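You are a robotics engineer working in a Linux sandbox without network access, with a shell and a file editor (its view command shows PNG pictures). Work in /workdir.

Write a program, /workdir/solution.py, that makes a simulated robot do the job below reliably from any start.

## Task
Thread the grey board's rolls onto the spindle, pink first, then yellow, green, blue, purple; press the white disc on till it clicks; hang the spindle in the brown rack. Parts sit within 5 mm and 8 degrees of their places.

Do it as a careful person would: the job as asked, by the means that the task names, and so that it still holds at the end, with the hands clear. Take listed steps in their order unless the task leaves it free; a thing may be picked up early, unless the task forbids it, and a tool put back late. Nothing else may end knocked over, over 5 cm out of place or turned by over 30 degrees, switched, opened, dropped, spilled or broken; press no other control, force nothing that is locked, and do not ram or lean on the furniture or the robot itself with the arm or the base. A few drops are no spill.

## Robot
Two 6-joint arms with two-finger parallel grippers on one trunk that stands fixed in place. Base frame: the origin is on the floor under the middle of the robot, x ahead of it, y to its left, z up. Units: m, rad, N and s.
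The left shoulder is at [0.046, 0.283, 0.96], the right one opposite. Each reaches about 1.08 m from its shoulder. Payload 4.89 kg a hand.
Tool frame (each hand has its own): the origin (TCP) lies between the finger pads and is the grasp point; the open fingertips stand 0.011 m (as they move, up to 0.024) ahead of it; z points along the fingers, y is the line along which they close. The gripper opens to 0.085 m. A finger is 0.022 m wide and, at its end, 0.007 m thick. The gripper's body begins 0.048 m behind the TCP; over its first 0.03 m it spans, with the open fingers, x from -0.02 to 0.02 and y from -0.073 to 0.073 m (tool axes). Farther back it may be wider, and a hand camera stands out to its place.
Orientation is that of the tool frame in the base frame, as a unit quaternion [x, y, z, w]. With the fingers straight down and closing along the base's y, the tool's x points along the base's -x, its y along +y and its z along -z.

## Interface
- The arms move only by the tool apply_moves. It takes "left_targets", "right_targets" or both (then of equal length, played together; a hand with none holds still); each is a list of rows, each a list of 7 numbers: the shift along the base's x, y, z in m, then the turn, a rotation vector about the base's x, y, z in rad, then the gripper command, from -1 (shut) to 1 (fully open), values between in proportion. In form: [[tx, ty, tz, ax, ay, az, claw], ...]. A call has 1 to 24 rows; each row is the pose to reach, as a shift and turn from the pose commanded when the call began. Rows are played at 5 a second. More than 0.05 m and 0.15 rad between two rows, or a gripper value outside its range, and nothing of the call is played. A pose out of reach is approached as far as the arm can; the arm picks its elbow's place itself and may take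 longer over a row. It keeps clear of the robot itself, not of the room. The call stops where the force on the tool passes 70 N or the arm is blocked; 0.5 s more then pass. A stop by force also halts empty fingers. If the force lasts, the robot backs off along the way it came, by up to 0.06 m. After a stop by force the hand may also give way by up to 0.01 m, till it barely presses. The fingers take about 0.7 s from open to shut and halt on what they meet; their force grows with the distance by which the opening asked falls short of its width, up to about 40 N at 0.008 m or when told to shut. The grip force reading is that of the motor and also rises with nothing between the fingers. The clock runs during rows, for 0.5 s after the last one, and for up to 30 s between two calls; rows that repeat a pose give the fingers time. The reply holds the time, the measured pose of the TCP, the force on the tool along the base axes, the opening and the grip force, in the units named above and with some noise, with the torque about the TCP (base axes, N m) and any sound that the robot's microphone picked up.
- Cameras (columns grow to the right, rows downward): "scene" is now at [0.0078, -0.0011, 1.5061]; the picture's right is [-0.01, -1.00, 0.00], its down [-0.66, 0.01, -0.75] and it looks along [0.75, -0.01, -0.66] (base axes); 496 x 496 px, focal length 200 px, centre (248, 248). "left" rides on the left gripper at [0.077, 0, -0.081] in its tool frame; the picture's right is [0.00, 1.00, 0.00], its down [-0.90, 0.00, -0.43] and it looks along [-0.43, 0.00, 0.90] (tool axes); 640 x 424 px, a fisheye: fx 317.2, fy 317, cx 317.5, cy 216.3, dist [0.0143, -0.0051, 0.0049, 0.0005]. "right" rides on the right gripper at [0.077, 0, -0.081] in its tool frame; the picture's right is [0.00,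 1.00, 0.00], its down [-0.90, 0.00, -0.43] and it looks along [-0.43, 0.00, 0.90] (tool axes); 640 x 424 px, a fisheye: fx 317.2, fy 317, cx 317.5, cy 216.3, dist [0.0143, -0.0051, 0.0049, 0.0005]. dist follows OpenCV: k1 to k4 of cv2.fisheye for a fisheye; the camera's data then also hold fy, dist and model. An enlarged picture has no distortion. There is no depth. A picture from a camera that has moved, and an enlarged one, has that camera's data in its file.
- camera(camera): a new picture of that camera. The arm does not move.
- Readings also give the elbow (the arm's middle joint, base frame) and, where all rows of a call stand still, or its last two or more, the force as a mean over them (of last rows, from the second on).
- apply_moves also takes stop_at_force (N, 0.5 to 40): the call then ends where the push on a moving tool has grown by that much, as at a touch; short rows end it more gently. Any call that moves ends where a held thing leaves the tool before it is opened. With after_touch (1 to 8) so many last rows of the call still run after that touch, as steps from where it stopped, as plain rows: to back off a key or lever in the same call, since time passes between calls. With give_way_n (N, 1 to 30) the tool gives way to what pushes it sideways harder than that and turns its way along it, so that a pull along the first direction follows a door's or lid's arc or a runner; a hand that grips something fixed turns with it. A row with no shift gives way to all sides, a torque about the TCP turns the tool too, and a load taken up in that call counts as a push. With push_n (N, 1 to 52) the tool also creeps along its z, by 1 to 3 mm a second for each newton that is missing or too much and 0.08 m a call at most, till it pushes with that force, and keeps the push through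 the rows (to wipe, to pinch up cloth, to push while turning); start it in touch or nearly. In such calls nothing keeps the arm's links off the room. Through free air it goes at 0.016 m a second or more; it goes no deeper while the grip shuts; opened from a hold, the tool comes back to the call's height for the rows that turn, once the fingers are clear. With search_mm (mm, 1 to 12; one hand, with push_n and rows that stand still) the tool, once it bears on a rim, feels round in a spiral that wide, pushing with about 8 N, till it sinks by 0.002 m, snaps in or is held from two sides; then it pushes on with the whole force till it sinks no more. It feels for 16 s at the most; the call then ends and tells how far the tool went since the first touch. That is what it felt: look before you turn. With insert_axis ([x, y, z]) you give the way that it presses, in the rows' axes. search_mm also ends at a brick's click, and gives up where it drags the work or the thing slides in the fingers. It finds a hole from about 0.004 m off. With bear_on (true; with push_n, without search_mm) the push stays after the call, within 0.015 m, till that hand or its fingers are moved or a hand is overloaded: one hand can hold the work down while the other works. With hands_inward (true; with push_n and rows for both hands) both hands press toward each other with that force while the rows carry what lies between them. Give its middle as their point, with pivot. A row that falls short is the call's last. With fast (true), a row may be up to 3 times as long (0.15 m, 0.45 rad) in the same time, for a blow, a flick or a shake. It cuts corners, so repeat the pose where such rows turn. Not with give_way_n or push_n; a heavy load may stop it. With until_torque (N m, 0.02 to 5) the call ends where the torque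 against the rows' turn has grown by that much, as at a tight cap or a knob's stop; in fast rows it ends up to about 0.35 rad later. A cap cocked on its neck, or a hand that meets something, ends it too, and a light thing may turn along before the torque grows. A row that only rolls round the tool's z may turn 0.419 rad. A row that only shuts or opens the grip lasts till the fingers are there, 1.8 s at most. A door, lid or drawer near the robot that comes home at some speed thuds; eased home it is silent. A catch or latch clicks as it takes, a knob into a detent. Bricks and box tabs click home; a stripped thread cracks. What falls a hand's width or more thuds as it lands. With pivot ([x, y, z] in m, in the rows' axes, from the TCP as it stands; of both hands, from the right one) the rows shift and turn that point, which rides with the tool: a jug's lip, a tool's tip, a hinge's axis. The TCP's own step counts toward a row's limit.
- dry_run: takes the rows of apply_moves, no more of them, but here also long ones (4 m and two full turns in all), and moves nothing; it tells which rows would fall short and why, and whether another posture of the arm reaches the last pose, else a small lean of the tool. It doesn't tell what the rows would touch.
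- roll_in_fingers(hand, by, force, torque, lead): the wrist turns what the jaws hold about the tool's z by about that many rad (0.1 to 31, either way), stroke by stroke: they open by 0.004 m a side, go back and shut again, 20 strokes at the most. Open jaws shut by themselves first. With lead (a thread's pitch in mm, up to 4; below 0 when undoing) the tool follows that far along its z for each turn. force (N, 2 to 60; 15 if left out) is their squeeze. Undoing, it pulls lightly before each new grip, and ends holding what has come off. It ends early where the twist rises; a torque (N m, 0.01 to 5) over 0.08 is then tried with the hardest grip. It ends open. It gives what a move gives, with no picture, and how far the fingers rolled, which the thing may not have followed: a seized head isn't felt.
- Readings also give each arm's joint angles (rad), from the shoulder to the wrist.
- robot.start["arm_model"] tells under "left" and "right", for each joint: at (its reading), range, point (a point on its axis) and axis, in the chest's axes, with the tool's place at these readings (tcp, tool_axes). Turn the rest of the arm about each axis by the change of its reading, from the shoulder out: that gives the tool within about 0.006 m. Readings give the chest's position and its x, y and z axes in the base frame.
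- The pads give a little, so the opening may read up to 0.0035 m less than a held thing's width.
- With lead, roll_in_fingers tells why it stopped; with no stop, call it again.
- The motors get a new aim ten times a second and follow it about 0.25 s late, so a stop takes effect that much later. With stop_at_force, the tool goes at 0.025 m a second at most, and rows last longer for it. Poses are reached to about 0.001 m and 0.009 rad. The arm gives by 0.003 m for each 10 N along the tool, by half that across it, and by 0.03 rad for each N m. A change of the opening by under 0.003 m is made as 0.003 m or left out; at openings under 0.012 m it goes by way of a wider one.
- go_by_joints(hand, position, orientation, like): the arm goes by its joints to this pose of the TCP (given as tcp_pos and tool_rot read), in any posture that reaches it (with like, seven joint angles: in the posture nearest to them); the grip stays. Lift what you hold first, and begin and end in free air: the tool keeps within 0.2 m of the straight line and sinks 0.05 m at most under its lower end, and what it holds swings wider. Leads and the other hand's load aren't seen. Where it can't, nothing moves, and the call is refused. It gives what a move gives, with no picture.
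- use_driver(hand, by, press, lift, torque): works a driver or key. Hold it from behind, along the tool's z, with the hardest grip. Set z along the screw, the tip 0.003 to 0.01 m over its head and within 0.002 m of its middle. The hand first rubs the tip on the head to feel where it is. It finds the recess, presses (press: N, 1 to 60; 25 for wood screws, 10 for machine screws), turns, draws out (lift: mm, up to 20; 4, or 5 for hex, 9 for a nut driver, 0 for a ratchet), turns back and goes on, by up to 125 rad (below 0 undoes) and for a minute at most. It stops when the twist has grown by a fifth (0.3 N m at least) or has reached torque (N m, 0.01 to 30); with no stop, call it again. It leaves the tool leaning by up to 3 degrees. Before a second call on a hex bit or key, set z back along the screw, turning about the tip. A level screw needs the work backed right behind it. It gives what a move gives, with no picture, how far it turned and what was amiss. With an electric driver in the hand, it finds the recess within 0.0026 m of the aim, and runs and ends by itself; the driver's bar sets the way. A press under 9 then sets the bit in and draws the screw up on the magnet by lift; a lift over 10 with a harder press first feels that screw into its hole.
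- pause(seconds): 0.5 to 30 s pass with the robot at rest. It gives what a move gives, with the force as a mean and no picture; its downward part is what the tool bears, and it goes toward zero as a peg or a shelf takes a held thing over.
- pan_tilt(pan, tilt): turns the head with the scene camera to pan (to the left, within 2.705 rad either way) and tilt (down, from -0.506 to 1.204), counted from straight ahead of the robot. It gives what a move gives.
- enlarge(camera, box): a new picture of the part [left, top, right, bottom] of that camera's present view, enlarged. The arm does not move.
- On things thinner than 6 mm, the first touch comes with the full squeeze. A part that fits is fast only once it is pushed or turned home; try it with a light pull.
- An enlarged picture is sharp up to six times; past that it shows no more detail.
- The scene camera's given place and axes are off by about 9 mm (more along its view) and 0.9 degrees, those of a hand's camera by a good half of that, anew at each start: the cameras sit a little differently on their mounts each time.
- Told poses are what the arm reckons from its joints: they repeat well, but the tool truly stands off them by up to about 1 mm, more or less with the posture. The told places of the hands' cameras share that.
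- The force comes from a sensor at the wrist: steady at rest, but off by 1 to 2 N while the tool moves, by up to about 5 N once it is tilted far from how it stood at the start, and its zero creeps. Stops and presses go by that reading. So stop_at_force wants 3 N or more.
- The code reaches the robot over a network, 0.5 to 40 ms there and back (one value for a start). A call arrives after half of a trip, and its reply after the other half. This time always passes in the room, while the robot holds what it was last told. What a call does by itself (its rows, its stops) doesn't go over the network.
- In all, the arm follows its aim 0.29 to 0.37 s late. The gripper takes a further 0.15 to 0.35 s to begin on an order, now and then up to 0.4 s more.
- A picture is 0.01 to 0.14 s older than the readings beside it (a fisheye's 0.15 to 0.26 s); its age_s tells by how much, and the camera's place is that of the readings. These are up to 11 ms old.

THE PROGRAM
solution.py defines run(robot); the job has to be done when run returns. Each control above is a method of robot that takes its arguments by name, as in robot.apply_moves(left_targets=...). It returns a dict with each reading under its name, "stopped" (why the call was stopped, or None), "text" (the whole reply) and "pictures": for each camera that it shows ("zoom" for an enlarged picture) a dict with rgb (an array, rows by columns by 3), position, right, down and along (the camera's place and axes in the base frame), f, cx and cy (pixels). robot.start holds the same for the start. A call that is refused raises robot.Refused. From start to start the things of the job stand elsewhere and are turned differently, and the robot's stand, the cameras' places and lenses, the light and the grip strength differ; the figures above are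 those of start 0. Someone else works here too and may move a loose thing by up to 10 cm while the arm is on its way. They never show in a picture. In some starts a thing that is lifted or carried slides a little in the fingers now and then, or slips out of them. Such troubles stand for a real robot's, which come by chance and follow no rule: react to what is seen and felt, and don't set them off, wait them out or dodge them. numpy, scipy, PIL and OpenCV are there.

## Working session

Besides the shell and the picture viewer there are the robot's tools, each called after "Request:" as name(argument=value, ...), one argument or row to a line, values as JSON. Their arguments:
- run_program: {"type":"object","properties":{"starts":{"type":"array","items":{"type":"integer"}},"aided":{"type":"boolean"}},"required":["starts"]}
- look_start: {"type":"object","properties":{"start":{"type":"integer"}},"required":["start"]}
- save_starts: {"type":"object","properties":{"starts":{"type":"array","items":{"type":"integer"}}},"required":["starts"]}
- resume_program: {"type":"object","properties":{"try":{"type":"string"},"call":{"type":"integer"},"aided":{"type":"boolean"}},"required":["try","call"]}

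Start 0 reads:
clock: 0.0
left_tcp_pos: [0.6043, 0.2271, 1.0727]
left_tool_rot: [0.001, 1.0, 0.0, 0.001]
left_wrist_force: [0.0, 0.0, 0.0]
left_torque: [0.0, 0.0, 0.0]
left_grip_width: 0.0852
left_finger_force: 0.1
left_joint angles: [0.106, 0.176, 0.0, 1.559, 1.737, 1.571, 0.105]
left_elbow: [0.1331, 0.405, 1.3781]
right_tcp_pos: [0.6419, -0.2449, 1.1017]
right_tool_rot: [0.0, 1.0, 0.0, 0.0]
right_wrist_force: [0.0, 0.0, 0.0]
right_torque: [0.0, 0.0, 0.0]
right_grip_width: 0.0852
right_finger_force: 0.0
right_joint angles: [0.07, 0.243, 0.0, 1.403, 1.644, 1.571, 0.07]
right_elbow: [0.1609, -0.4059, 1.3729]
chest position: [-0.0001, 0.0, 0.9602]
chest axes: [[1.0, -0.0002, 0.0], [0.0002, 1.0, 0.0], [0.0, 0.0, 1.0]]
head pan, tilt: [-0.01, 0.719]
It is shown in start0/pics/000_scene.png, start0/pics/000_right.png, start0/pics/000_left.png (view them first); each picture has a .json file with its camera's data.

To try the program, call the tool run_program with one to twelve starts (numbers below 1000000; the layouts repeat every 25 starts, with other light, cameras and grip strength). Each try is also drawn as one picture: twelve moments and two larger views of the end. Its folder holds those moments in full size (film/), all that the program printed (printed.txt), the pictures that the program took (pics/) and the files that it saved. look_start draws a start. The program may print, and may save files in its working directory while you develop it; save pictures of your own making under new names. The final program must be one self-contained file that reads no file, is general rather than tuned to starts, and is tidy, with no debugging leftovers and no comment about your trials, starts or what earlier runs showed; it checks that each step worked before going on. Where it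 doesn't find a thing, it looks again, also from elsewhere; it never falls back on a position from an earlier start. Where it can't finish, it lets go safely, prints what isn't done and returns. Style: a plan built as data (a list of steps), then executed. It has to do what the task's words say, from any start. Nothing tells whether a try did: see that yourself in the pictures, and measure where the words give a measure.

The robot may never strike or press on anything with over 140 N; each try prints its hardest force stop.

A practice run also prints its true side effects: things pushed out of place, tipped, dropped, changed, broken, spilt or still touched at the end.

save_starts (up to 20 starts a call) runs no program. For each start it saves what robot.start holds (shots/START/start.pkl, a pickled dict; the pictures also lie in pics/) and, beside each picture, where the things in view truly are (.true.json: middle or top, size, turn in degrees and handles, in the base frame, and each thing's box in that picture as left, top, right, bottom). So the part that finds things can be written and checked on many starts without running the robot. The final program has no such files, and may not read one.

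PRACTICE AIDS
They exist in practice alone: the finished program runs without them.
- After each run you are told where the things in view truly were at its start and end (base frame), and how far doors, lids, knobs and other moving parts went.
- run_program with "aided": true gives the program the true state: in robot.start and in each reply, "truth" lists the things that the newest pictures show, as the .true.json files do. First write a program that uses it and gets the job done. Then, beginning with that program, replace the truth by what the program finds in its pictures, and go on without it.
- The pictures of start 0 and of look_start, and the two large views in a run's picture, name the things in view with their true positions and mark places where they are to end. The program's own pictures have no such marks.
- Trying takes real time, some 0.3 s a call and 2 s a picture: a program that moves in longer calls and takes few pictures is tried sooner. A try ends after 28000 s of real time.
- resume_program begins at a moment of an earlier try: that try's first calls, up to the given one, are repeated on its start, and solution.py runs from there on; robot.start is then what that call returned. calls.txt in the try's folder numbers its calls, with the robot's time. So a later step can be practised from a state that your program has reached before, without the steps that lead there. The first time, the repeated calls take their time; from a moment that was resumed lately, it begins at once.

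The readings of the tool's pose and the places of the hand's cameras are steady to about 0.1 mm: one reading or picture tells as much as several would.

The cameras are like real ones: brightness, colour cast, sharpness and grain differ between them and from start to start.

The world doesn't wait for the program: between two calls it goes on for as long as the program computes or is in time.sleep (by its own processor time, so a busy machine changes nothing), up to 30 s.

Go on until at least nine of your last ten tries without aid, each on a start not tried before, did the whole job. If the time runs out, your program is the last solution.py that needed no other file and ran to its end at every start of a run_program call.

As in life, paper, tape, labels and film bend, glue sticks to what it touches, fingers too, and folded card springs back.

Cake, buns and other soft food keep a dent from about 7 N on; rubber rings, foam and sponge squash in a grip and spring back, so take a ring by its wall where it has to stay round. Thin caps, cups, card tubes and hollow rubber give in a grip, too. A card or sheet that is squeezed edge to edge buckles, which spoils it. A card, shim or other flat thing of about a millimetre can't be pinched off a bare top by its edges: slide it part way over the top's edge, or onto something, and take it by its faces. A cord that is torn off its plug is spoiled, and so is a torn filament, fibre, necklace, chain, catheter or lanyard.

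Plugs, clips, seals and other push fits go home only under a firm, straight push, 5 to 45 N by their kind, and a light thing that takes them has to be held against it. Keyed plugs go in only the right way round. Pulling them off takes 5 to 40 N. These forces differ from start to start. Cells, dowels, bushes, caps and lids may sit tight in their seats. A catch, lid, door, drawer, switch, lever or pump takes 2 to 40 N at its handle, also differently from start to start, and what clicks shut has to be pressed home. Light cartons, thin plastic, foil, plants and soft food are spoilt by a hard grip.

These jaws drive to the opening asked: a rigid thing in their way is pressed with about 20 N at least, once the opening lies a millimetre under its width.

```bash
cd /workdir; ls -laR . | head -50; cat start0/pics/*.json; nproc; free -g
```

```text
.:
total 16
drwxr-xr-x  4 agent agent 4096 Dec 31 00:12 .
drwxr-xr-x 22 root  root  4096 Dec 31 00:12 ..
drwxr-xr-x  2 agent agent 4096 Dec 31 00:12 pics
drwxr-xr-x  3 agent agent 4096 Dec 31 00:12 start0

./pics:
total 8
drwxr-xr-x 2 agent agent 4096 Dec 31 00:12 .
drwxr-xr-x 4 agent agent 4096 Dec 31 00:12 ..

./start0:
total 12
drwxr-xr-x 3 agent agent 4096 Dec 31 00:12 .
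drwxr-xr-x 4 agent agent 4096 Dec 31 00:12 ..
drwxr-xr-x 2 agent agent 4096 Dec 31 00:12 pics

./start0/pics:
total 1056
drwxr-xr-x 2 agent agent   4096 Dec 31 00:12 .
drwxr-xr-x 3 agent agent   4096 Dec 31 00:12 ..
-rw-r--r-- 1 agent agent    272 Jan  1  1970 000_left.json
-rw-r--r-- 1 agent agent 334336 Jan  1  1970 000_left.png
-rw-r--r-- 1 agent agent    273 Jan  1  1970 000_right.json
-rw-r--r-- 1 agent agent 382607 Jan  1  1970 000_right.png
-rw-r--r-- 1 agent agent    200 Jan  1  1970 000_scene.json
-rw-r--r-- 1 agent agent 339068 Jan  1  1970 000_scene.png
{"position": [0.5269, 0.2266, 1.1541], "right": [0.0005, 1.0, -0.0008], "down": [0.9021, -0.0001, 0.4317], "along": [0.4317, -0.001, -0.9021], "f": 317.2, "cx": 317.5, "cy": 216.3, "fy": 317.0, "dist": [0.0143, -0.0051, 0.0049, 0.0005], "model": "fisheye", "age_s": 0.229}{"position": [0.5655, -0.2454, 1.1826], "right": [-0.0019, 1.0, -0.0002], "down": [0.9026, 0.0018, 0.4305], "along": [0.4305, 0.0005, -0.9026], "f": 317.2, "cx": 317.5, "cy": 216.3, "fy": 317.0, "dist": [0.0143, -0.0051, 0.0049, 0.0005], "model": "fisheye", "age_s": 0.228}{"position": [0.0078, -0.0011, 1.5061], "right": [-0.0114, -0.9999, 0.0], "down": [-0.6585, 0.0075, -0.7525], "along": [0.7525, -0.0086, -0.6586], "f": 199.7, "cx": 248.0, "cy": 248.0, "age_s": 0.042}2
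               total        used        free      shared  buff/cache   available
Mem:               3           0           3           0           0           3
Swap:              0           0           0
```

View /workdir/start0/pics/000_scene.png

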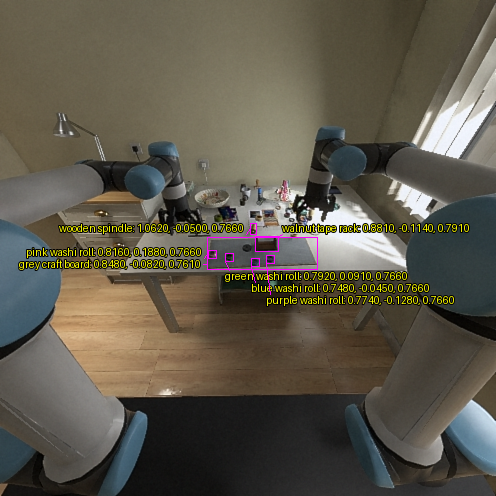

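View /workdir/start0/pics/000_right.png

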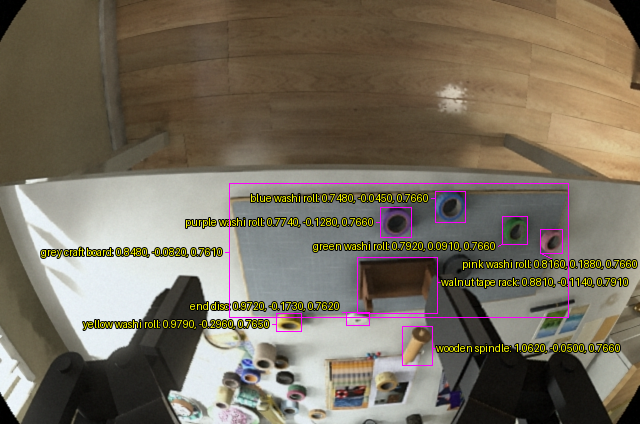

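View /workdir/start0/pics/000_left.png

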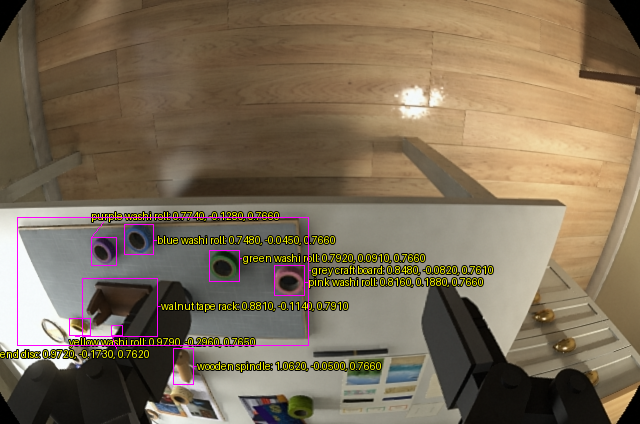

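Request:
save_starts(
  starts=[0,1,2,3,4,5,6,7,8,9,10,11,12],
)

```text
shots/0: start.pkl, pics/000_scene.true.json, pics/000_right.true.json, pics/000_left.true.json
shots/1: start.pkl, pics/000_scene.true.json, pics/000_right.true.json, pics/000_left.true.json
shots/2: start.pkl, pics/000_scene.true.json, pics/000_right.true.json, pics/000_left.true.json
shots/3: start.pkl, pics/000_scene.true.json, pics/000_right.true.json, pics/000_left.true.json
shots/4: start.pkl, pics/000_scene.true.json, pics/000_right.true.json, pics/000_left.true.json
shots/5: start.pkl, pics/000_scene.true.json, pics/000_right.true.json, pics/000_left.true.json
shots/6: start.pkl, pics/000_scene.true.json, pics/000_right.true.json, pics/000_left.true.json
shots/7: start.pkl, pics/000_scene.true.json, pics/000_right.true.json, pics/000_left.true.json
shots/8: start.pkl, pics/000_scene.true.json, pics/000_right.true.json, pics/000_left.true.json
shots/9: start.pkl, pics/000_scene.true.json, pics/000_right.true.json, pics/000_left.true.json
shots/10: start.pkl, pics/000_scene.true.json, pics/000_right.true.json, pics/000_left.true.json
shots/11: start.pkl, pics/000_scene.true.json, pics/000_right.true.json, pics/000_left.true.json
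shots/12: start.pkl, pics/000_scene.true.json, pics/000_right.true.json, pics/000_left.true.json
```

Request:
look_start(
  start=1,
)

```text
clock: 0.0
left_tcp_pos: [0.5979, 0.2596, 1.0749]
left_tool_rot: [0.0, 1.0, 0.0, 0.0]
left_wrist_force: [0.0, 0.0, 0.0]
left_torque: [0.0, 0.0, 0.0]
left_grip_width: 0.0851
left_finger_force: 0.1
left_joint angles: [0.049, 0.138, 0.0, 1.597, 1.735, 1.571, 0.049]
left_elbow: [0.1181, 0.4099, 1.381]
right_tcp_pos: [0.6082, -0.31, 1.0427]
right_tool_rot: [0.0, 1.0, 0.0, -0.001]
right_wrist_force: [0.0, 0.0, 0.0]
right_torque: [0.0, 0.0, 0.0]
right_grip_width: 0.0851
right_finger_force: 0.1
right_joint angles: [-0.044, 0.148, 0.0, 1.669, 1.817, 1.571, -0.045]
right_elbow: [0.1231, -0.4159, 1.3801]
chest position: [-0.0, 0.0002, 0.96]
chest axes: [[1.0, -0.0002, 0.0], [0.0002, 1.0, 0.0], [0.0, 0.0, 1.0]]
head pan, tilt: [-0.012, 0.588]
pictures: runs/002_start1/pics/000_scene.png, runs/002_start1/pics/000_right.png, runs/002_start1/pics/000_left.png
```

```bash
cd /workdir; ls shots/0 shots/0/pics; cat shots/0/pics/000_right.true.json; echo; cat shots/0/pics/000_scene.true.json; python3 -c "
import pickle
d=pickle.load(open('shots/0/start.pkl','rb'))
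for k,v in d.items():
    if k=='pictures':
        for c,p in v.items(): print(c,{a:(b if a!='rgb' else b.shape) for a,b in p.items()})
    else: print(k,v)
"; python3 -c "import cv2,scipy,numpy,sys;print(cv2.__version__,scipy.__version__,numpy.__version__,sys.version)"; pip list 2>/dev/null
```

```text
shots/0:
pics
start.pkl

shots/0/pics:
000_left.json
000_left.png
000_left.true.json
000_right.json
000_right.png
000_right.true.json
000_scene.json
000_scene.png
000_scene.true.json
{"time_s": 0.0, "things": [{"name": "walnut tape rack", "centre": [0.881, -0.114, 0.791], "size": [0.125, 0.072, 0.065], "yaw": 92.0, "tilt": 0, "foot_top_z": [0.759, 0.824], "box": [357, 257, 437, 313]}, {"name": "wooden spindle", "centre": [1.062, -0.05, 0.766], "size": [0.04, 0.04, 0.115], "yaw": 75.0, "tilt": 95, "foot_top_z": [0.734, 0.799], "box": [402, 326, 432, 365]}, {"name": "pink washi roll", "centre": [0.816, 0.188, 0.766], "size": [0.043, 0.043, 0.015], "yaw": -2.0, "tilt": 0, "foot_top_z": [0.759, 0.774], "box": [540, 229, 562, 253]}, {"name": "yellow washi roll", "centre": [0.979, -0.296, 0.765], "size": [0.043, 0.043, 0.015], "yaw": -82.0, "tilt": 21, "foot_top_z": [0.749, 0.78], "box": [276, 313, 301, 331]}, {"name": "green washi roll", "centre": [0.792, 0.091, 0.766], "size": [0.043, 0.043, 0.015], "yaw": -64.0, "tilt": 0, "foot_top_z": [0.759, 0.774], "box": [502, 216, 527, 244]}, {"name": "blue washi roll", "centre": [0.748, -0.045, 0.766], "size": [0.043, 0.043, 0.015], "yaw": 141.0, "tilt": 0, "foot_top_z": [0.759, 0.774], "box": [435, 191, 465, 222]}, {"name": "purple washi roll", "centre": [0.774, -0.128, 0.766], "size": [0.043, 0.043, 0.015], "yaw": -24.0, "tilt": 0, "foot_top_z": [0.759, 0.774], "box": [380, 207, 411, 237]}, {"name": "end disc", "centre": [0.972, -0.173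, 0.762], "size": [0.04, 0.04, 0.009], "yaw": 9.0, "tilt": 25, "foot_top_z": [0.749, 0.776], "box": [346, 312, 369, 325]}, {"name": "grey craft board", "centre": [0.848, -0.082, 0.761], "size": [0.58, 0.235, 0.023], "yaw": -88.0, "tilt": 0, "foot_top_z": [0.75, 0.773], "box": [229, 183, 568, 317]}]}
{"time_s": 0.0, "things": [{"name": "walnut tape rack", "centre": [0.881, -0.114, 0.791], "size": [0.125, 0.072, 0.065], "yaw": 92.0, "tilt": 0, "foot_top_z": [0.759, 0.824], "box": [255, 236, 278, 251]}, {"name": "wooden spindle", "centre": [1.062, -0.05, 0.766], "size": [0.04, 0.04, 0.115], "yaw": 75.0, "tilt": 95, "foot_top_z": [0.734, 0.799], "box": [250, 223, 256, 234]}, {"name": "pink washi roll", "centre": [0.816, 0.188, 0.766], "size": [0.043, 0.043, 0.015], "yaw": -2.0, "tilt": 0, "foot_top_z": [0.759, 0.774], "box": [208, 250, 216, 258]}, {"name": "yellow washi roll", "centre": [0.979, -0.296, 0.765], "size": [0.043, 0.043, 0.015], "yaw": -82.0, "tilt": 21, "foot_top_z": [0.749, 0.78]}, {"name": "green washi roll", "centre": [0.792, 0.091, 0.766], "size": [0.043, 0.043, 0.015], "yaw": -64.0, "tilt": 0, "foot_top_z": [0.759, 0.774], "box": [225, 253, 233, 261]}, {"name": "blue washi roll", "centre": [0.748, -0.045, 0.766], "size": [0.043, 0.043, 0.015], "yaw": 141.0, "tilt": 0, "foot_top_z": [0.759, 0.774], "box": [251, 258, 259, 266]}, {"name": "purple washi roll", "centre": [0.774, -0.128, 0.766], "size": [0.043, 0.043, 0.015], "yaw": -24.0, "tilt": 0, "foot_top_z": [0.759, 0.774], "box": [266, 255, 274, 263]}, {"name": "end disc", "centre": [0.972, -0.173, 0.762], "size": [0.04, 0.04, 0.009], "yaw": 9.0, "tilt": 25, "foot_top_z": [0.749, 0.776]}, {"name": "grey craft board", "centre": [0.848, -0.082, 0.761], "size": [0.58, 0.235, 0.023], "yaw": -88.0, "tilt": 0, "foot_top_z":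 [0.75, 0.773], "box": [207, 237, 317, 269]}]}stopped None
text clock: 0.0
left_tcp_pos: [0.6043, 0.2271, 1.0727]
left_tool_rot: [0.001, 1.0, 0.0, 0.001]
left_wrist_force: [0.0, 0.0, 0.0]
left_torque: [0.0, 0.0, 0.0]
left_grip_width: 0.0852
left_finger_force: 0.1
left_joint angles: [0.106, 0.176, 0.0, 1.559, 1.737, 1.571, 0.105]
left_elbow: [0.1331, 0.405, 1.3781]
right_tcp_pos: [0.6419, -0.2449, 1.1017]
right_tool_rot: [0.0, 1.0, 0.0, 0.0]
right_wrist_force: [0.0, 0.0, 0.0]
right_torque: [0.0, 0.0, 0.0]
right_grip_width: 0.0852
right_finger_force: 0.0
right_joint angles: [0.07, 0.243, 0.0, 1.403, 1.644, 1.571, 0.07]
right_elbow: [0.1609, -0.4059, 1.3729]
chest position: [-0.0001, 0.0, 0.9602]
chest axes: [[1.0, -0.0002, 0.0], [0.0002, 1.0, 0.0], [0.0, 0.0, 1.0]]
head pan, tilt: [-0.01, 0.719]
clock 0.0
left_tcp_pos [0.6043, 0.2271, 1.0727]
left_tool_rot [0.001, 1.0, 0.0, 0.001]
left_wrist_force [0.0, 0.0, 0.0]
left_torque [0.0, 0.0, 0.0]
left_grip_width 0.0852
left_finger_force 0.1
left_joint angles [0.106, 0.176, 0.0, 1.559, 1.737, 1.571, 0.105]
left_elbow [0.1331, 0.405, 1.3781]
right_tcp_pos [0.6419, -0.2449, 1.1017]
right_tool_rot [0.0, 1.0, 0.0, 0.0]
right_wrist_force [0.0, 0.0, 0.0]
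right_torque [0.0, 0.0, 0.0]
right_grip_width 0.0852
right_finger_force 0.0
right_joint angles [0.07, 0.243, 0.0, 1.403, 1.644, 1.571, 0.07]
right_elbow [0.1609, -0.4059, 1.3729]
chest position [-0.0001, 0.0, 0.9602]
chest axes [[1.0, -0.0002, 0.0], [0.0002, 1.0, 0.0], [0.0, 0.0, 1.0]]
head pan, tilt [-0.01, 0.719]
scene {'position': array([ 7.8000e-03, -1.1000e-03,  1.5061e+00]), 'right': array([-0.0114, -0.9999,  0.    ]), 'down': array([-0.6585,  0.0075, -0.7525]), 'along': array([ 0.7525, -0.0086, -0.6586]), 'f': 199.7, 'cx': 248.0, 'cy': 248.0, 'age_s': 0.042, 'rgb': (496, 496, 3)}
right {'position': array([ 0.5655, -0.2454,  1.1826]), 'right': array([-1.9e-03,  1.0e+00, -2.0e-04]), 'down': array([0.9026, 0.0018, 0.4305]), 'along': array([ 4.305e-01,  5.000e-04, -9.026e-01]), 'f': 317.2, 'cx': 317.5, 'cy': 216.3, 'fy': 317.0, 'dist': array([ 0.0143, -0.0051,  0.0049,  0.0005]), 'model': 'fisheye', 'age_s': 0.228, 'rgb': (424, 640, 3)}
left {'position': array([0.5269, 0.2266, 1.1541]), 'right': array([ 5.e-04,  1.e+00, -8.e-04]), 'down': array([ 9.021e-01, -1.000e-04,  4.317e-01]), 'along': array([ 0.4317, -0.001 , -0.9021]), 'f': 317.2, 'cx': 317.5, 'cy': 216.3, 'fy': 317.0, 'dist': array([ 0.0143, -0.0051,  0.0049,  0.0005]), 'model': 'fisheye', 'age_s': 0.229, 'rgb': (424, 640, 3)}
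arm_model {'left': {'at': [0.10577, 0.17558, 0.0, 1.55945, 1.73643, 1.57045, 0.10437], 'range': [[-2.96706, 2.96706], [-1.65806, 1.95477], [0.0, 0.0], [0.03491, 2.86234], [-1.15192, 4.76475], [-2.96706, 2.96706], [-3.05433, 3.05433]], 'point': [[0.06, 0.42, 0.0], [0.0454, 0.2828, 0.0], [0.0454, 0.2828, 0.0], [0.1331, 0.4052, 0.4185], [0.5177, 0.3644, 0.3544], [0.5043, 0.2381, 0.3544], [0.6039, 0.2275, 0.2545]], 'axis': [[0.0, 0.0, -1.0], [0.1055, 0.9944, 0.0], [0.0, 0.0, 0.0], [0.1055, 0.9944, 0.0], [-0.1055, -0.9944, 0.0], [0.9944, -0.1055, 0.0015], [-0.0014, 0.0005, 1.0]], 'slides': [False, False, False, False, False, False, False], 'tcp': [0.6041, 0.2274, 0.1125], 'tool_axes': [[-1.0, 0.0014, -0.0014], [0.0014, 1.0, -0.0005], [0.0014, -0.0005, -1.0]]}, 'right': {'at': [0.06981, 0.2419, 0.0, 1.40272, 1.64497, 1.5708, 0.06894], 'range': [[-2.96706, 2.96706], [-1.65806, 1.95477], [0.0, 0.0], [0.03491, 2.86234], [-1.15192, 4.76475], [-2.96706, 2.96706], [-3.05433, 3.05433]], 'point': [[0.06, -0.42, 0.0], [0.0504, -0.2823, 0.0], [0.0504, -0.2823, 0.0], [0.1611, -0.4059, 0.4126], [0.5511, -0.3787, 0.3837], [0.5422, -0.252, 0.3837], [0.642, -0.245, 0.2837]], 'axis': [[0.0, 0.0, 1.0], [-0.0697, 0.9976, 0.0], [0.0, 0.0, 0.0], [-0.0697, 0.9976, 0.0], [0.0697, -0.9976, 0.0], [-0.9976, -0.0697, -0.0002], [0.0002, 0.0001, -1.0]], 'slides': [False, False, False, False, False, False, False], 'tcp': [0.642, -0.245, 0.1417], 'tool_axes': [[-1.0, -0.0008, -0.0002], [-0.0008, 1.0, 0.0001], [0.0002, 0.0001, -1.0]]}}
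4.12.0 1.16.1 2.3.5 3.13.15 (main, Aug  5 2026, 12:25:43) [GCC 15.3.0]
```

View /workdir/runs/002_start1/pics/000_right.png

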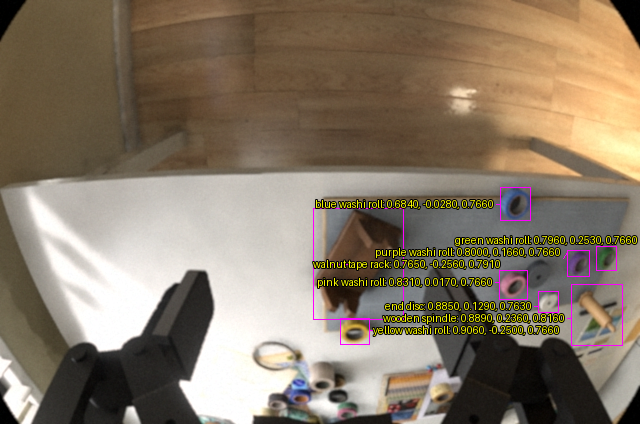

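View /workdir/runs/002_start1/pics/000_left.png

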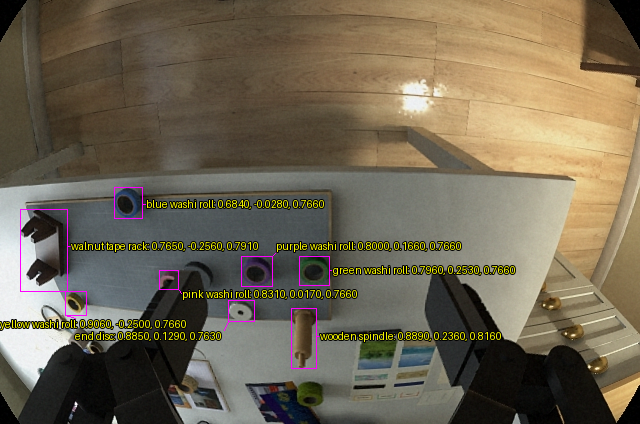

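Request:
save_starts(
  starts=[13,14,15,16,17,18,19,20,21,22,23,24,25,26,27,28,29,50,75,100],
)

```text
shots/13: start.pkl, pics/000_scene.true.json, pics/000_right.true.json, pics/000_left.true.json
shots/14: start.pkl, pics/000_scene.true.json, pics/000_right.true.json, pics/000_left.true.json
shots/15: start.pkl, pics/000_scene.true.json, pics/000_right.true.json, pics/000_left.true.json
shots/16: start.pkl, pics/000_scene.true.json, pics/000_right.true.json, pics/000_left.true.json
shots/17: start.pkl, pics/000_scene.true.json, pics/000_right.true.json, pics/000_left.true.json
shots/18: start.pkl, pics/000_scene.true.json, pics/000_right.true.json, pics/000_left.true.json
shots/19: start.pkl, pics/000_scene.true.json, pics/000_right.true.json, pics/000_left.true.json
shots/20: start.pkl, pics/000_scene.true.json, pics/000_right.true.json, pics/000_left.true.json
shots/21: start.pkl, pics/000_scene.true.json, pics/000_right.true.json, pics/000_left.true.json
shots/22: start.pkl, pics/000_scene.true.json, pics/000_right.true.json, pics/000_left.true.json
shots/23: start.pkl, pics/000_scene.true.json, pics/000_right.true.json, pics/000_left.true.json
shots/24: start.pkl, pics/000_scene.true.json, pics/000_right.true.json, pics/000_left.true.json
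shots/25: start.pkl, pics/000_scene.true.json, pics/000_right.true.json, pics/000_left.true.json
shots/26: start.pkl, pics/000_scene.true.json, pics/000_right.true.json, pics/000_left.true.json
shots/27: start.pkl, pics/000_scene.true.json, pics/000_right.true.json, pics/000_left.true.json
shots/28: start.pkl, pics/000_scene.true.json, pics/000_right.true.json, pics/000_left.true.json
shots/29: start.pkl, pics/000_scene.true.json, pics/000_right.true.json, pics/000_left.true.json
shots/50: start.pkl, pics/000_scene.true.json, pics/000_right.true.json, pics/000_left.true.json
shots/75: start.pkl, pics/000_scene.true.json, pics/000_right.true.json, pics/000_left.true.json
shots/100: start.pkl, pics/000_scene.true.json, pics/000_right.true.json, pics/000_left.true.json
```

```bash
cd /workdir; cat > tab.py <<'E'
import json,glob,os,sys
for s in sorted(map(int,os.listdir('shots'))):
    th={}
    for f in glob.glob(f'shots/{s}/pics/*.true.json'):
        for t in json.load(open(f))['things']: th[t['name']]=t
    print('start',s)
    for n,t in sorted(th.items()):
        print('   ',n.ljust(20),t['centre'],t['size'],t['yaw'],t['tilt'],{k:v for k,v in t.items() if k not in('name','centre','size','yaw','tilt','box','foot_top_z')} or '')
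E
python3 tab.py
```

```text
start 0
    blue washi roll      [0.748, -0.045, 0.766] [0.043, 0.043, 0.015] 141.0 0 
    end disc             [0.972, -0.173, 0.762] [0.04, 0.04, 0.009] 9.0 25 
    green washi roll     [0.792, 0.091, 0.766] [0.043, 0.043, 0.015] -64.0 0 
    grey craft board     [0.848, -0.082, 0.761] [0.58, 0.235, 0.023] -88.0 0 
    pink washi roll      [0.816, 0.188, 0.766] [0.043, 0.043, 0.015] -2.0 0 
    purple washi roll    [0.774, -0.128, 0.766] [0.043, 0.043, 0.015] -24.0 0 
    walnut tape rack     [0.881, -0.114, 0.791] [0.125, 0.072, 0.065] 92.0 0 
    wooden spindle       [1.062, -0.05, 0.766] [0.04, 0.04, 0.115] 75.0 95 
    yellow washi roll    [0.979, -0.296, 0.765] [0.043, 0.043, 0.015] -82.0 21 
start 1
    blue washi roll      [0.684, -0.028, 0.766] [0.043, 0.043, 0.015] 126.0 0 
    end disc             [0.885, 0.129, 0.763] [0.04, 0.04, 0.009] 125.0 0 
    green washi roll     [0.796, 0.253, 0.766] [0.043, 0.043, 0.015] 137.0 0 
    pink washi roll      [0.831, 0.017, 0.766] [0.043, 0.043, 0.015] 8.0 0 
    purple washi roll    [0.8, 0.166, 0.766] [0.043, 0.043, 0.015] 158.0 0 
    walnut tape rack     [0.765, -0.256, 0.791] [0.125, 0.072, 0.065] -25.0 0 
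    wooden spindle       [0.889, 0.236, 0.816] [0.04, 0.04, 0.115] 71.0 0 
    yellow washi roll    [0.906, -0.25, 0.766] [0.043, 0.043, 0.015] 4.0 0 
start 2
    blue washi roll      [0.674, -0.201, 0.766] [0.043, 0.043, 0.015] 45.0 0 
    end disc             [0.681, -0.289, 0.761] [0.04, 0.04, 0.009] 60.0 19 
    green washi roll     [0.653, 0.161, 0.766] [0.043, 0.043, 0.015] -114.0 0 
    grey craft board     [0.75, 0.01, 0.761] [0.58, 0.235, 0.023] -90.0 0 
    pink washi roll      [0.858, 0.156, 0.766] [0.043, 0.043, 0.015] -39.0 0 
    purple washi roll    [0.697, -0.002, 0.766] [0.043, 0.043, 0.015] -55.0 0 
    walnut tape rack     [0.729, -0.1, 0.791] [0.125, 0.072, 0.065] -13.0 0 
    wooden spindle       [0.946, -0.049, 0.766] [0.04, 0.04, 0.115] 89.0 95 
    yellow washi roll    [0.816, -0.26, 0.766] [0.043, 0.043, 0.015] 88.0 0 
start 3
    blue washi roll      [0.894, -0.037, 0.766] [0.043, 0.043, 0.015] 74.0 0 
    end disc             [0.684, 0.044, 0.762] [0.04, 0.04, 0.009] -111.0 23 
    green washi roll     [0.793, -0.207, 0.766] [0.043, 0.043, 0.015] -163.0 0 
    pink washi roll      [0.698, -0.092, 0.766] [0.043, 0.043, 0.015] 80.0 0 
    purple washi roll    [0.739, 0.144, 0.766] [0.043, 0.043, 0.015] 41.0 0 
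    walnut tape rack     [0.909, -0.186, 0.791] [0.125, 0.072, 0.065] 56.0 0 
    wooden spindle       [0.773, -0.116, 0.787] [0.04, 0.04, 0.115] 154.0 90 
    yellow washi roll    [0.781, -0.121, 0.766] [0.043, 0.043, 0.015] -150.0 0 
start 4
    blue washi roll      [0.745, -0.208, 0.766] [0.043, 0.043, 0.015] 178.0 0 
    end disc             [0.923, -0.151, 0.761] [0.04, 0.04, 0.009] -41.0 19 
    green washi roll     [0.806, 0.105, 0.766] [0.043, 0.043, 0.015] -6.0 0 
    grey craft board     [0.799, -0.048, 0.761] [0.58, 0.235, 0.023] -91.0 0 
    pink washi roll      [0.706, -0.059, 0.766] [0.043, 0.043, 0.015] 170.0 0 
    purple washi roll    [0.687, 0.096, 0.766] [0.043, 0.043, 0.015] 6.0 0 
    walnut tape rack     [0.81, -0.097, 0.791] [0.125, 0.072, 0.065] 170.0 0 
    wooden spindle       [0.918, 0.071, 0.816] [0.04, 0.04, 0.115] -89.0 0 
    yellow washi roll    [0.846, -0.238, 0.766] [0.043, 0.043, 0.015] 139.0 0 
start 5
    blue washi roll      [0.751, -0.265, 0.766] [0.043, 0.043, 0.015] -8.0 0 
    end disc             [0.684, 0.01, 0.762] [0.04, 0.04, 0.009] -5.0 25 
    green washi roll     [0.748, -0.123, 0.766] [0.043, 0.043, 0.015] 91.0 0 
    grey craft board     [0.801, -0.132, 0.761] [0.58, 0.235, 0.023] -92.0 0 
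    pink washi roll      [0.751, 0.139, 0.766] [0.043, 0.043, 0.015] 163.0 0 
    purple washi roll    [0.905, -0.059, 0.766] [0.043, 0.043, 0.015] -177.0 0 
    walnut tape rack     [0.862, 0.097, 0.791] [0.125, 0.072, 0.065] -70.0 0 
    wooden spindle       [0.742, -0.055, 0.816] [0.04, 0.04, 0.115] -72.0 0 
    yellow washi roll    [0.676, -0.186, 0.765] [0.043, 0.043, 0.015] 106.0 22 
start 6
    black journal pen    [0.897, 0.244, 0.755] [0.01, 0.01, 0.132] -88.0 90 
    blue washi roll      [0.627, -0.403, 0.766] [0.043, 0.043, 0.015] -20.0 24 
    end disc             [0.641, -0.233, 0.763] [0.04, 0.04, 0.009] 76.0 0 
    green washi roll     [0.853, -0.046, 0.766] [0.043, 0.043, 0.015] -18.0 0 
    grey craft board     [0.753, -0.133, 0.761] [0.58, 0.235, 0.023] -91.0 0 
    pen cap              [0.899, 0.19, 0.756] [0.011, 0.011, 0.039] -88.0 90 
    pink washi roll      [0.632, 0.061, 0.764] [0.043, 0.043, 0.015] 13.0 20 
    purple washi roll    [0.824, 0.143, 0.766] [0.043, 0.043, 0.015] 167.0 0 
    walnut tape rack     [0.864, -0.175, 0.791] [0.125, 0.072, 0.065] 65.0 0 
    wooden spindle       [0.738, -0.102, 0.816] [0.04, 0.04, 0.115] 50.0 0 
    yellow washi roll    [0.723, -0.204, 0.766] [0.043, 0.043, 0.015] 175.0 0 
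start 7
    blue washi roll      [0.818, -0.172, 0.766] [0.043, 0.043, 0.015] -161.0 0 
    green washi roll     [0.917, 0.033, 0.764] [0.043, 0.043, 0.015] -178.0 18 
    grey craft board     [0.795, -0.14, 0.761] [0.58, 0.235, 0.023] -88.0 0 
    pink washi roll      [0.693, 0.095, 0.766] [0.043, 0.043, 0.015] -54.0 0 
    purple washi roll    [0.715, -0.059, 0.766] [0.043, 0.043, 0.015] -125.0 0 
    walnut tape rack     [0.929, -0.325, 0.79] [0.125, 0.072, 0.065] 110.0 9 
    wooden spindle       [0.739, -0.145, 0.816] [0.04, 0.04, 0.115] -78.0 0 
    yellow washi roll    [0.752, -0.217, 0.766] [0.043, 0.043, 0.015] -7.0 0 
start 8
    blue washi roll      [0.675, -0.172, 0.764] [0.043, 0.043, 0.015] 156.0 20 
    end disc             [0.927, -0.045, 0.76] [0.04, 0.04, 0.009] 116.0 18 
    green washi roll     [0.761, 0.085, 0.766] [0.043, 0.043, 0.015] -118.0 0 
    pink washi roll      [0.675, 0.044, 0.764] [0.043, 0.043, 0.015] -65.0 19 
    purple washi roll    [0.738, -0.07, 0.766] [0.043, 0.043, 0.015] -95.0 0 
    walnut tape rack     [0.845, -0.115, 0.791] [0.125, 0.072, 0.065] -90.0 0 
    wooden spindle       [0.846, 0.203, 0.816] [0.04, 0.04, 0.115] -97.0 0 
    yellow washi roll    [0.896, -0.286, 0.766] [0.043, 0.043, 0.015] 65.0 0 
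start 9
    black journal pen    [0.947, 0.344, 0.755] [0.01, 0.01, 0.132] -88.0 90 
    blue washi roll      [0.702, -0.294, 0.766] [0.043, 0.043, 0.015] -67.0 0 
    end disc             [0.75, -0.007, 0.763] [0.04, 0.04, 0.009] 144.0 0 
    green washi roll     [0.915, 0.226, 0.766] [0.043, 0.043, 0.015] 70.0 0 
    grey craft board     [0.801, -0.009, 0.761] [0.58, 0.235, 0.023] -91.0 0 
    meadow sticker photo [1.016, 0.373, 0.751] [0.07, 0.09, 0.0] -90.0 0 
    pen cap              [0.949, 0.29, 0.756] [0.011, 0.011, 0.039] -88.0 90 
    pink washi roll      [0.683, 0.239, 0.766] [0.043, 0.043, 0.015] 140.0 24 
    purple washi roll    [0.766, -0.163, 0.766] [0.043, 0.043, 0.015] -41.0 0 
    walnut tape rack     [0.897, -0.093, 0.791] [0.125, 0.072, 0.065] 68.0 0 
    wooden spindle       [0.769, 0.231, 0.816] [0.04, 0.04, 0.115] 24.0 0 
    yellow washi roll    [0.689, -0.214, 0.766] [0.043, 0.043, 0.015] -124.0 0 
start 10
    blue washi roll      [0.652, -0.237, 0.766] [0.043, 0.043, 0.015] -114.0 0 
    end disc             [0.749, -0.263, 0.763] [0.04, 0.04, 0.009] -16.0 0 
    green washi roll     [0.848, 0.014, 0.766] [0.043, 0.043, 0.015] -177.0 0 
    grey craft board     [0.745, -0.202, 0.761] [0.58, 0.235, 0.023] -91.0 0 
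    pink washi roll      [0.646, -0.06, 0.766] [0.043, 0.043, 0.015] -48.0 0 
    purple washi roll    [0.785, 0.031, 0.766] [0.043, 0.043, 0.015] -2.0 0 
    walnut tape rack     [0.847, -0.31, 0.791] [0.125, 0.072, 0.065] -107.0 0 
    wooden spindle       [0.657, -0.427, 0.816] [0.04, 0.04, 0.115] -149.0 0 
    yellow washi roll    [0.778, -0.458, 0.766] [0.043, 0.043, 0.015] 88.0 0 
start 11
    blue washi roll      [0.701, -0.127, 0.766] [0.043, 0.043, 0.015] -45.0 0 
    end disc             [0.763, 0.148, 0.763] [0.04, 0.04, 0.009] -30.0 0 
    green washi roll     [0.625, 0.268, 0.765] [0.043, 0.043, 0.015] -95.0 21 
    grey craft board     [0.749, 0.028, 0.761] [0.58, 0.235, 0.023] -90.0 0 
    pink washi roll      [0.793, 0.041, 0.766] [0.043, 0.043, 0.015] -88.0 0 
    purple washi roll    [0.62, -0.01, 0.764] [0.043, 0.043, 0.015] 120.0 17 
    walnut tape rack     [0.859, 0.157, 0.791] [0.125, 0.072, 0.065] -72.0 0 
    wooden spindle       [0.757, -0.024, 0.816] [0.04, 0.04, 0.115] -158.0 0 
    yellow washi roll    [0.766, -0.242, 0.766] [0.043, 0.043, 0.015] 144.0 0 
start 12
    blue washi roll      [0.782, -0.263, 0.766] [0.043, 0.043, 0.015] -18.0 0 Traceback (most recent call last):
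  File "/workdir/tab.py", line 8, in <module>
    print('   ',n.ljust(20),t['centre'],t['size'],t['yaw'],t['tilt'],{k:v for k,v in t.items() if k not in('name','centre','size','yaw','tilt','box','foot_top_z')} or '')
                                        ~^^^^^^^^
KeyError: 'size'
```

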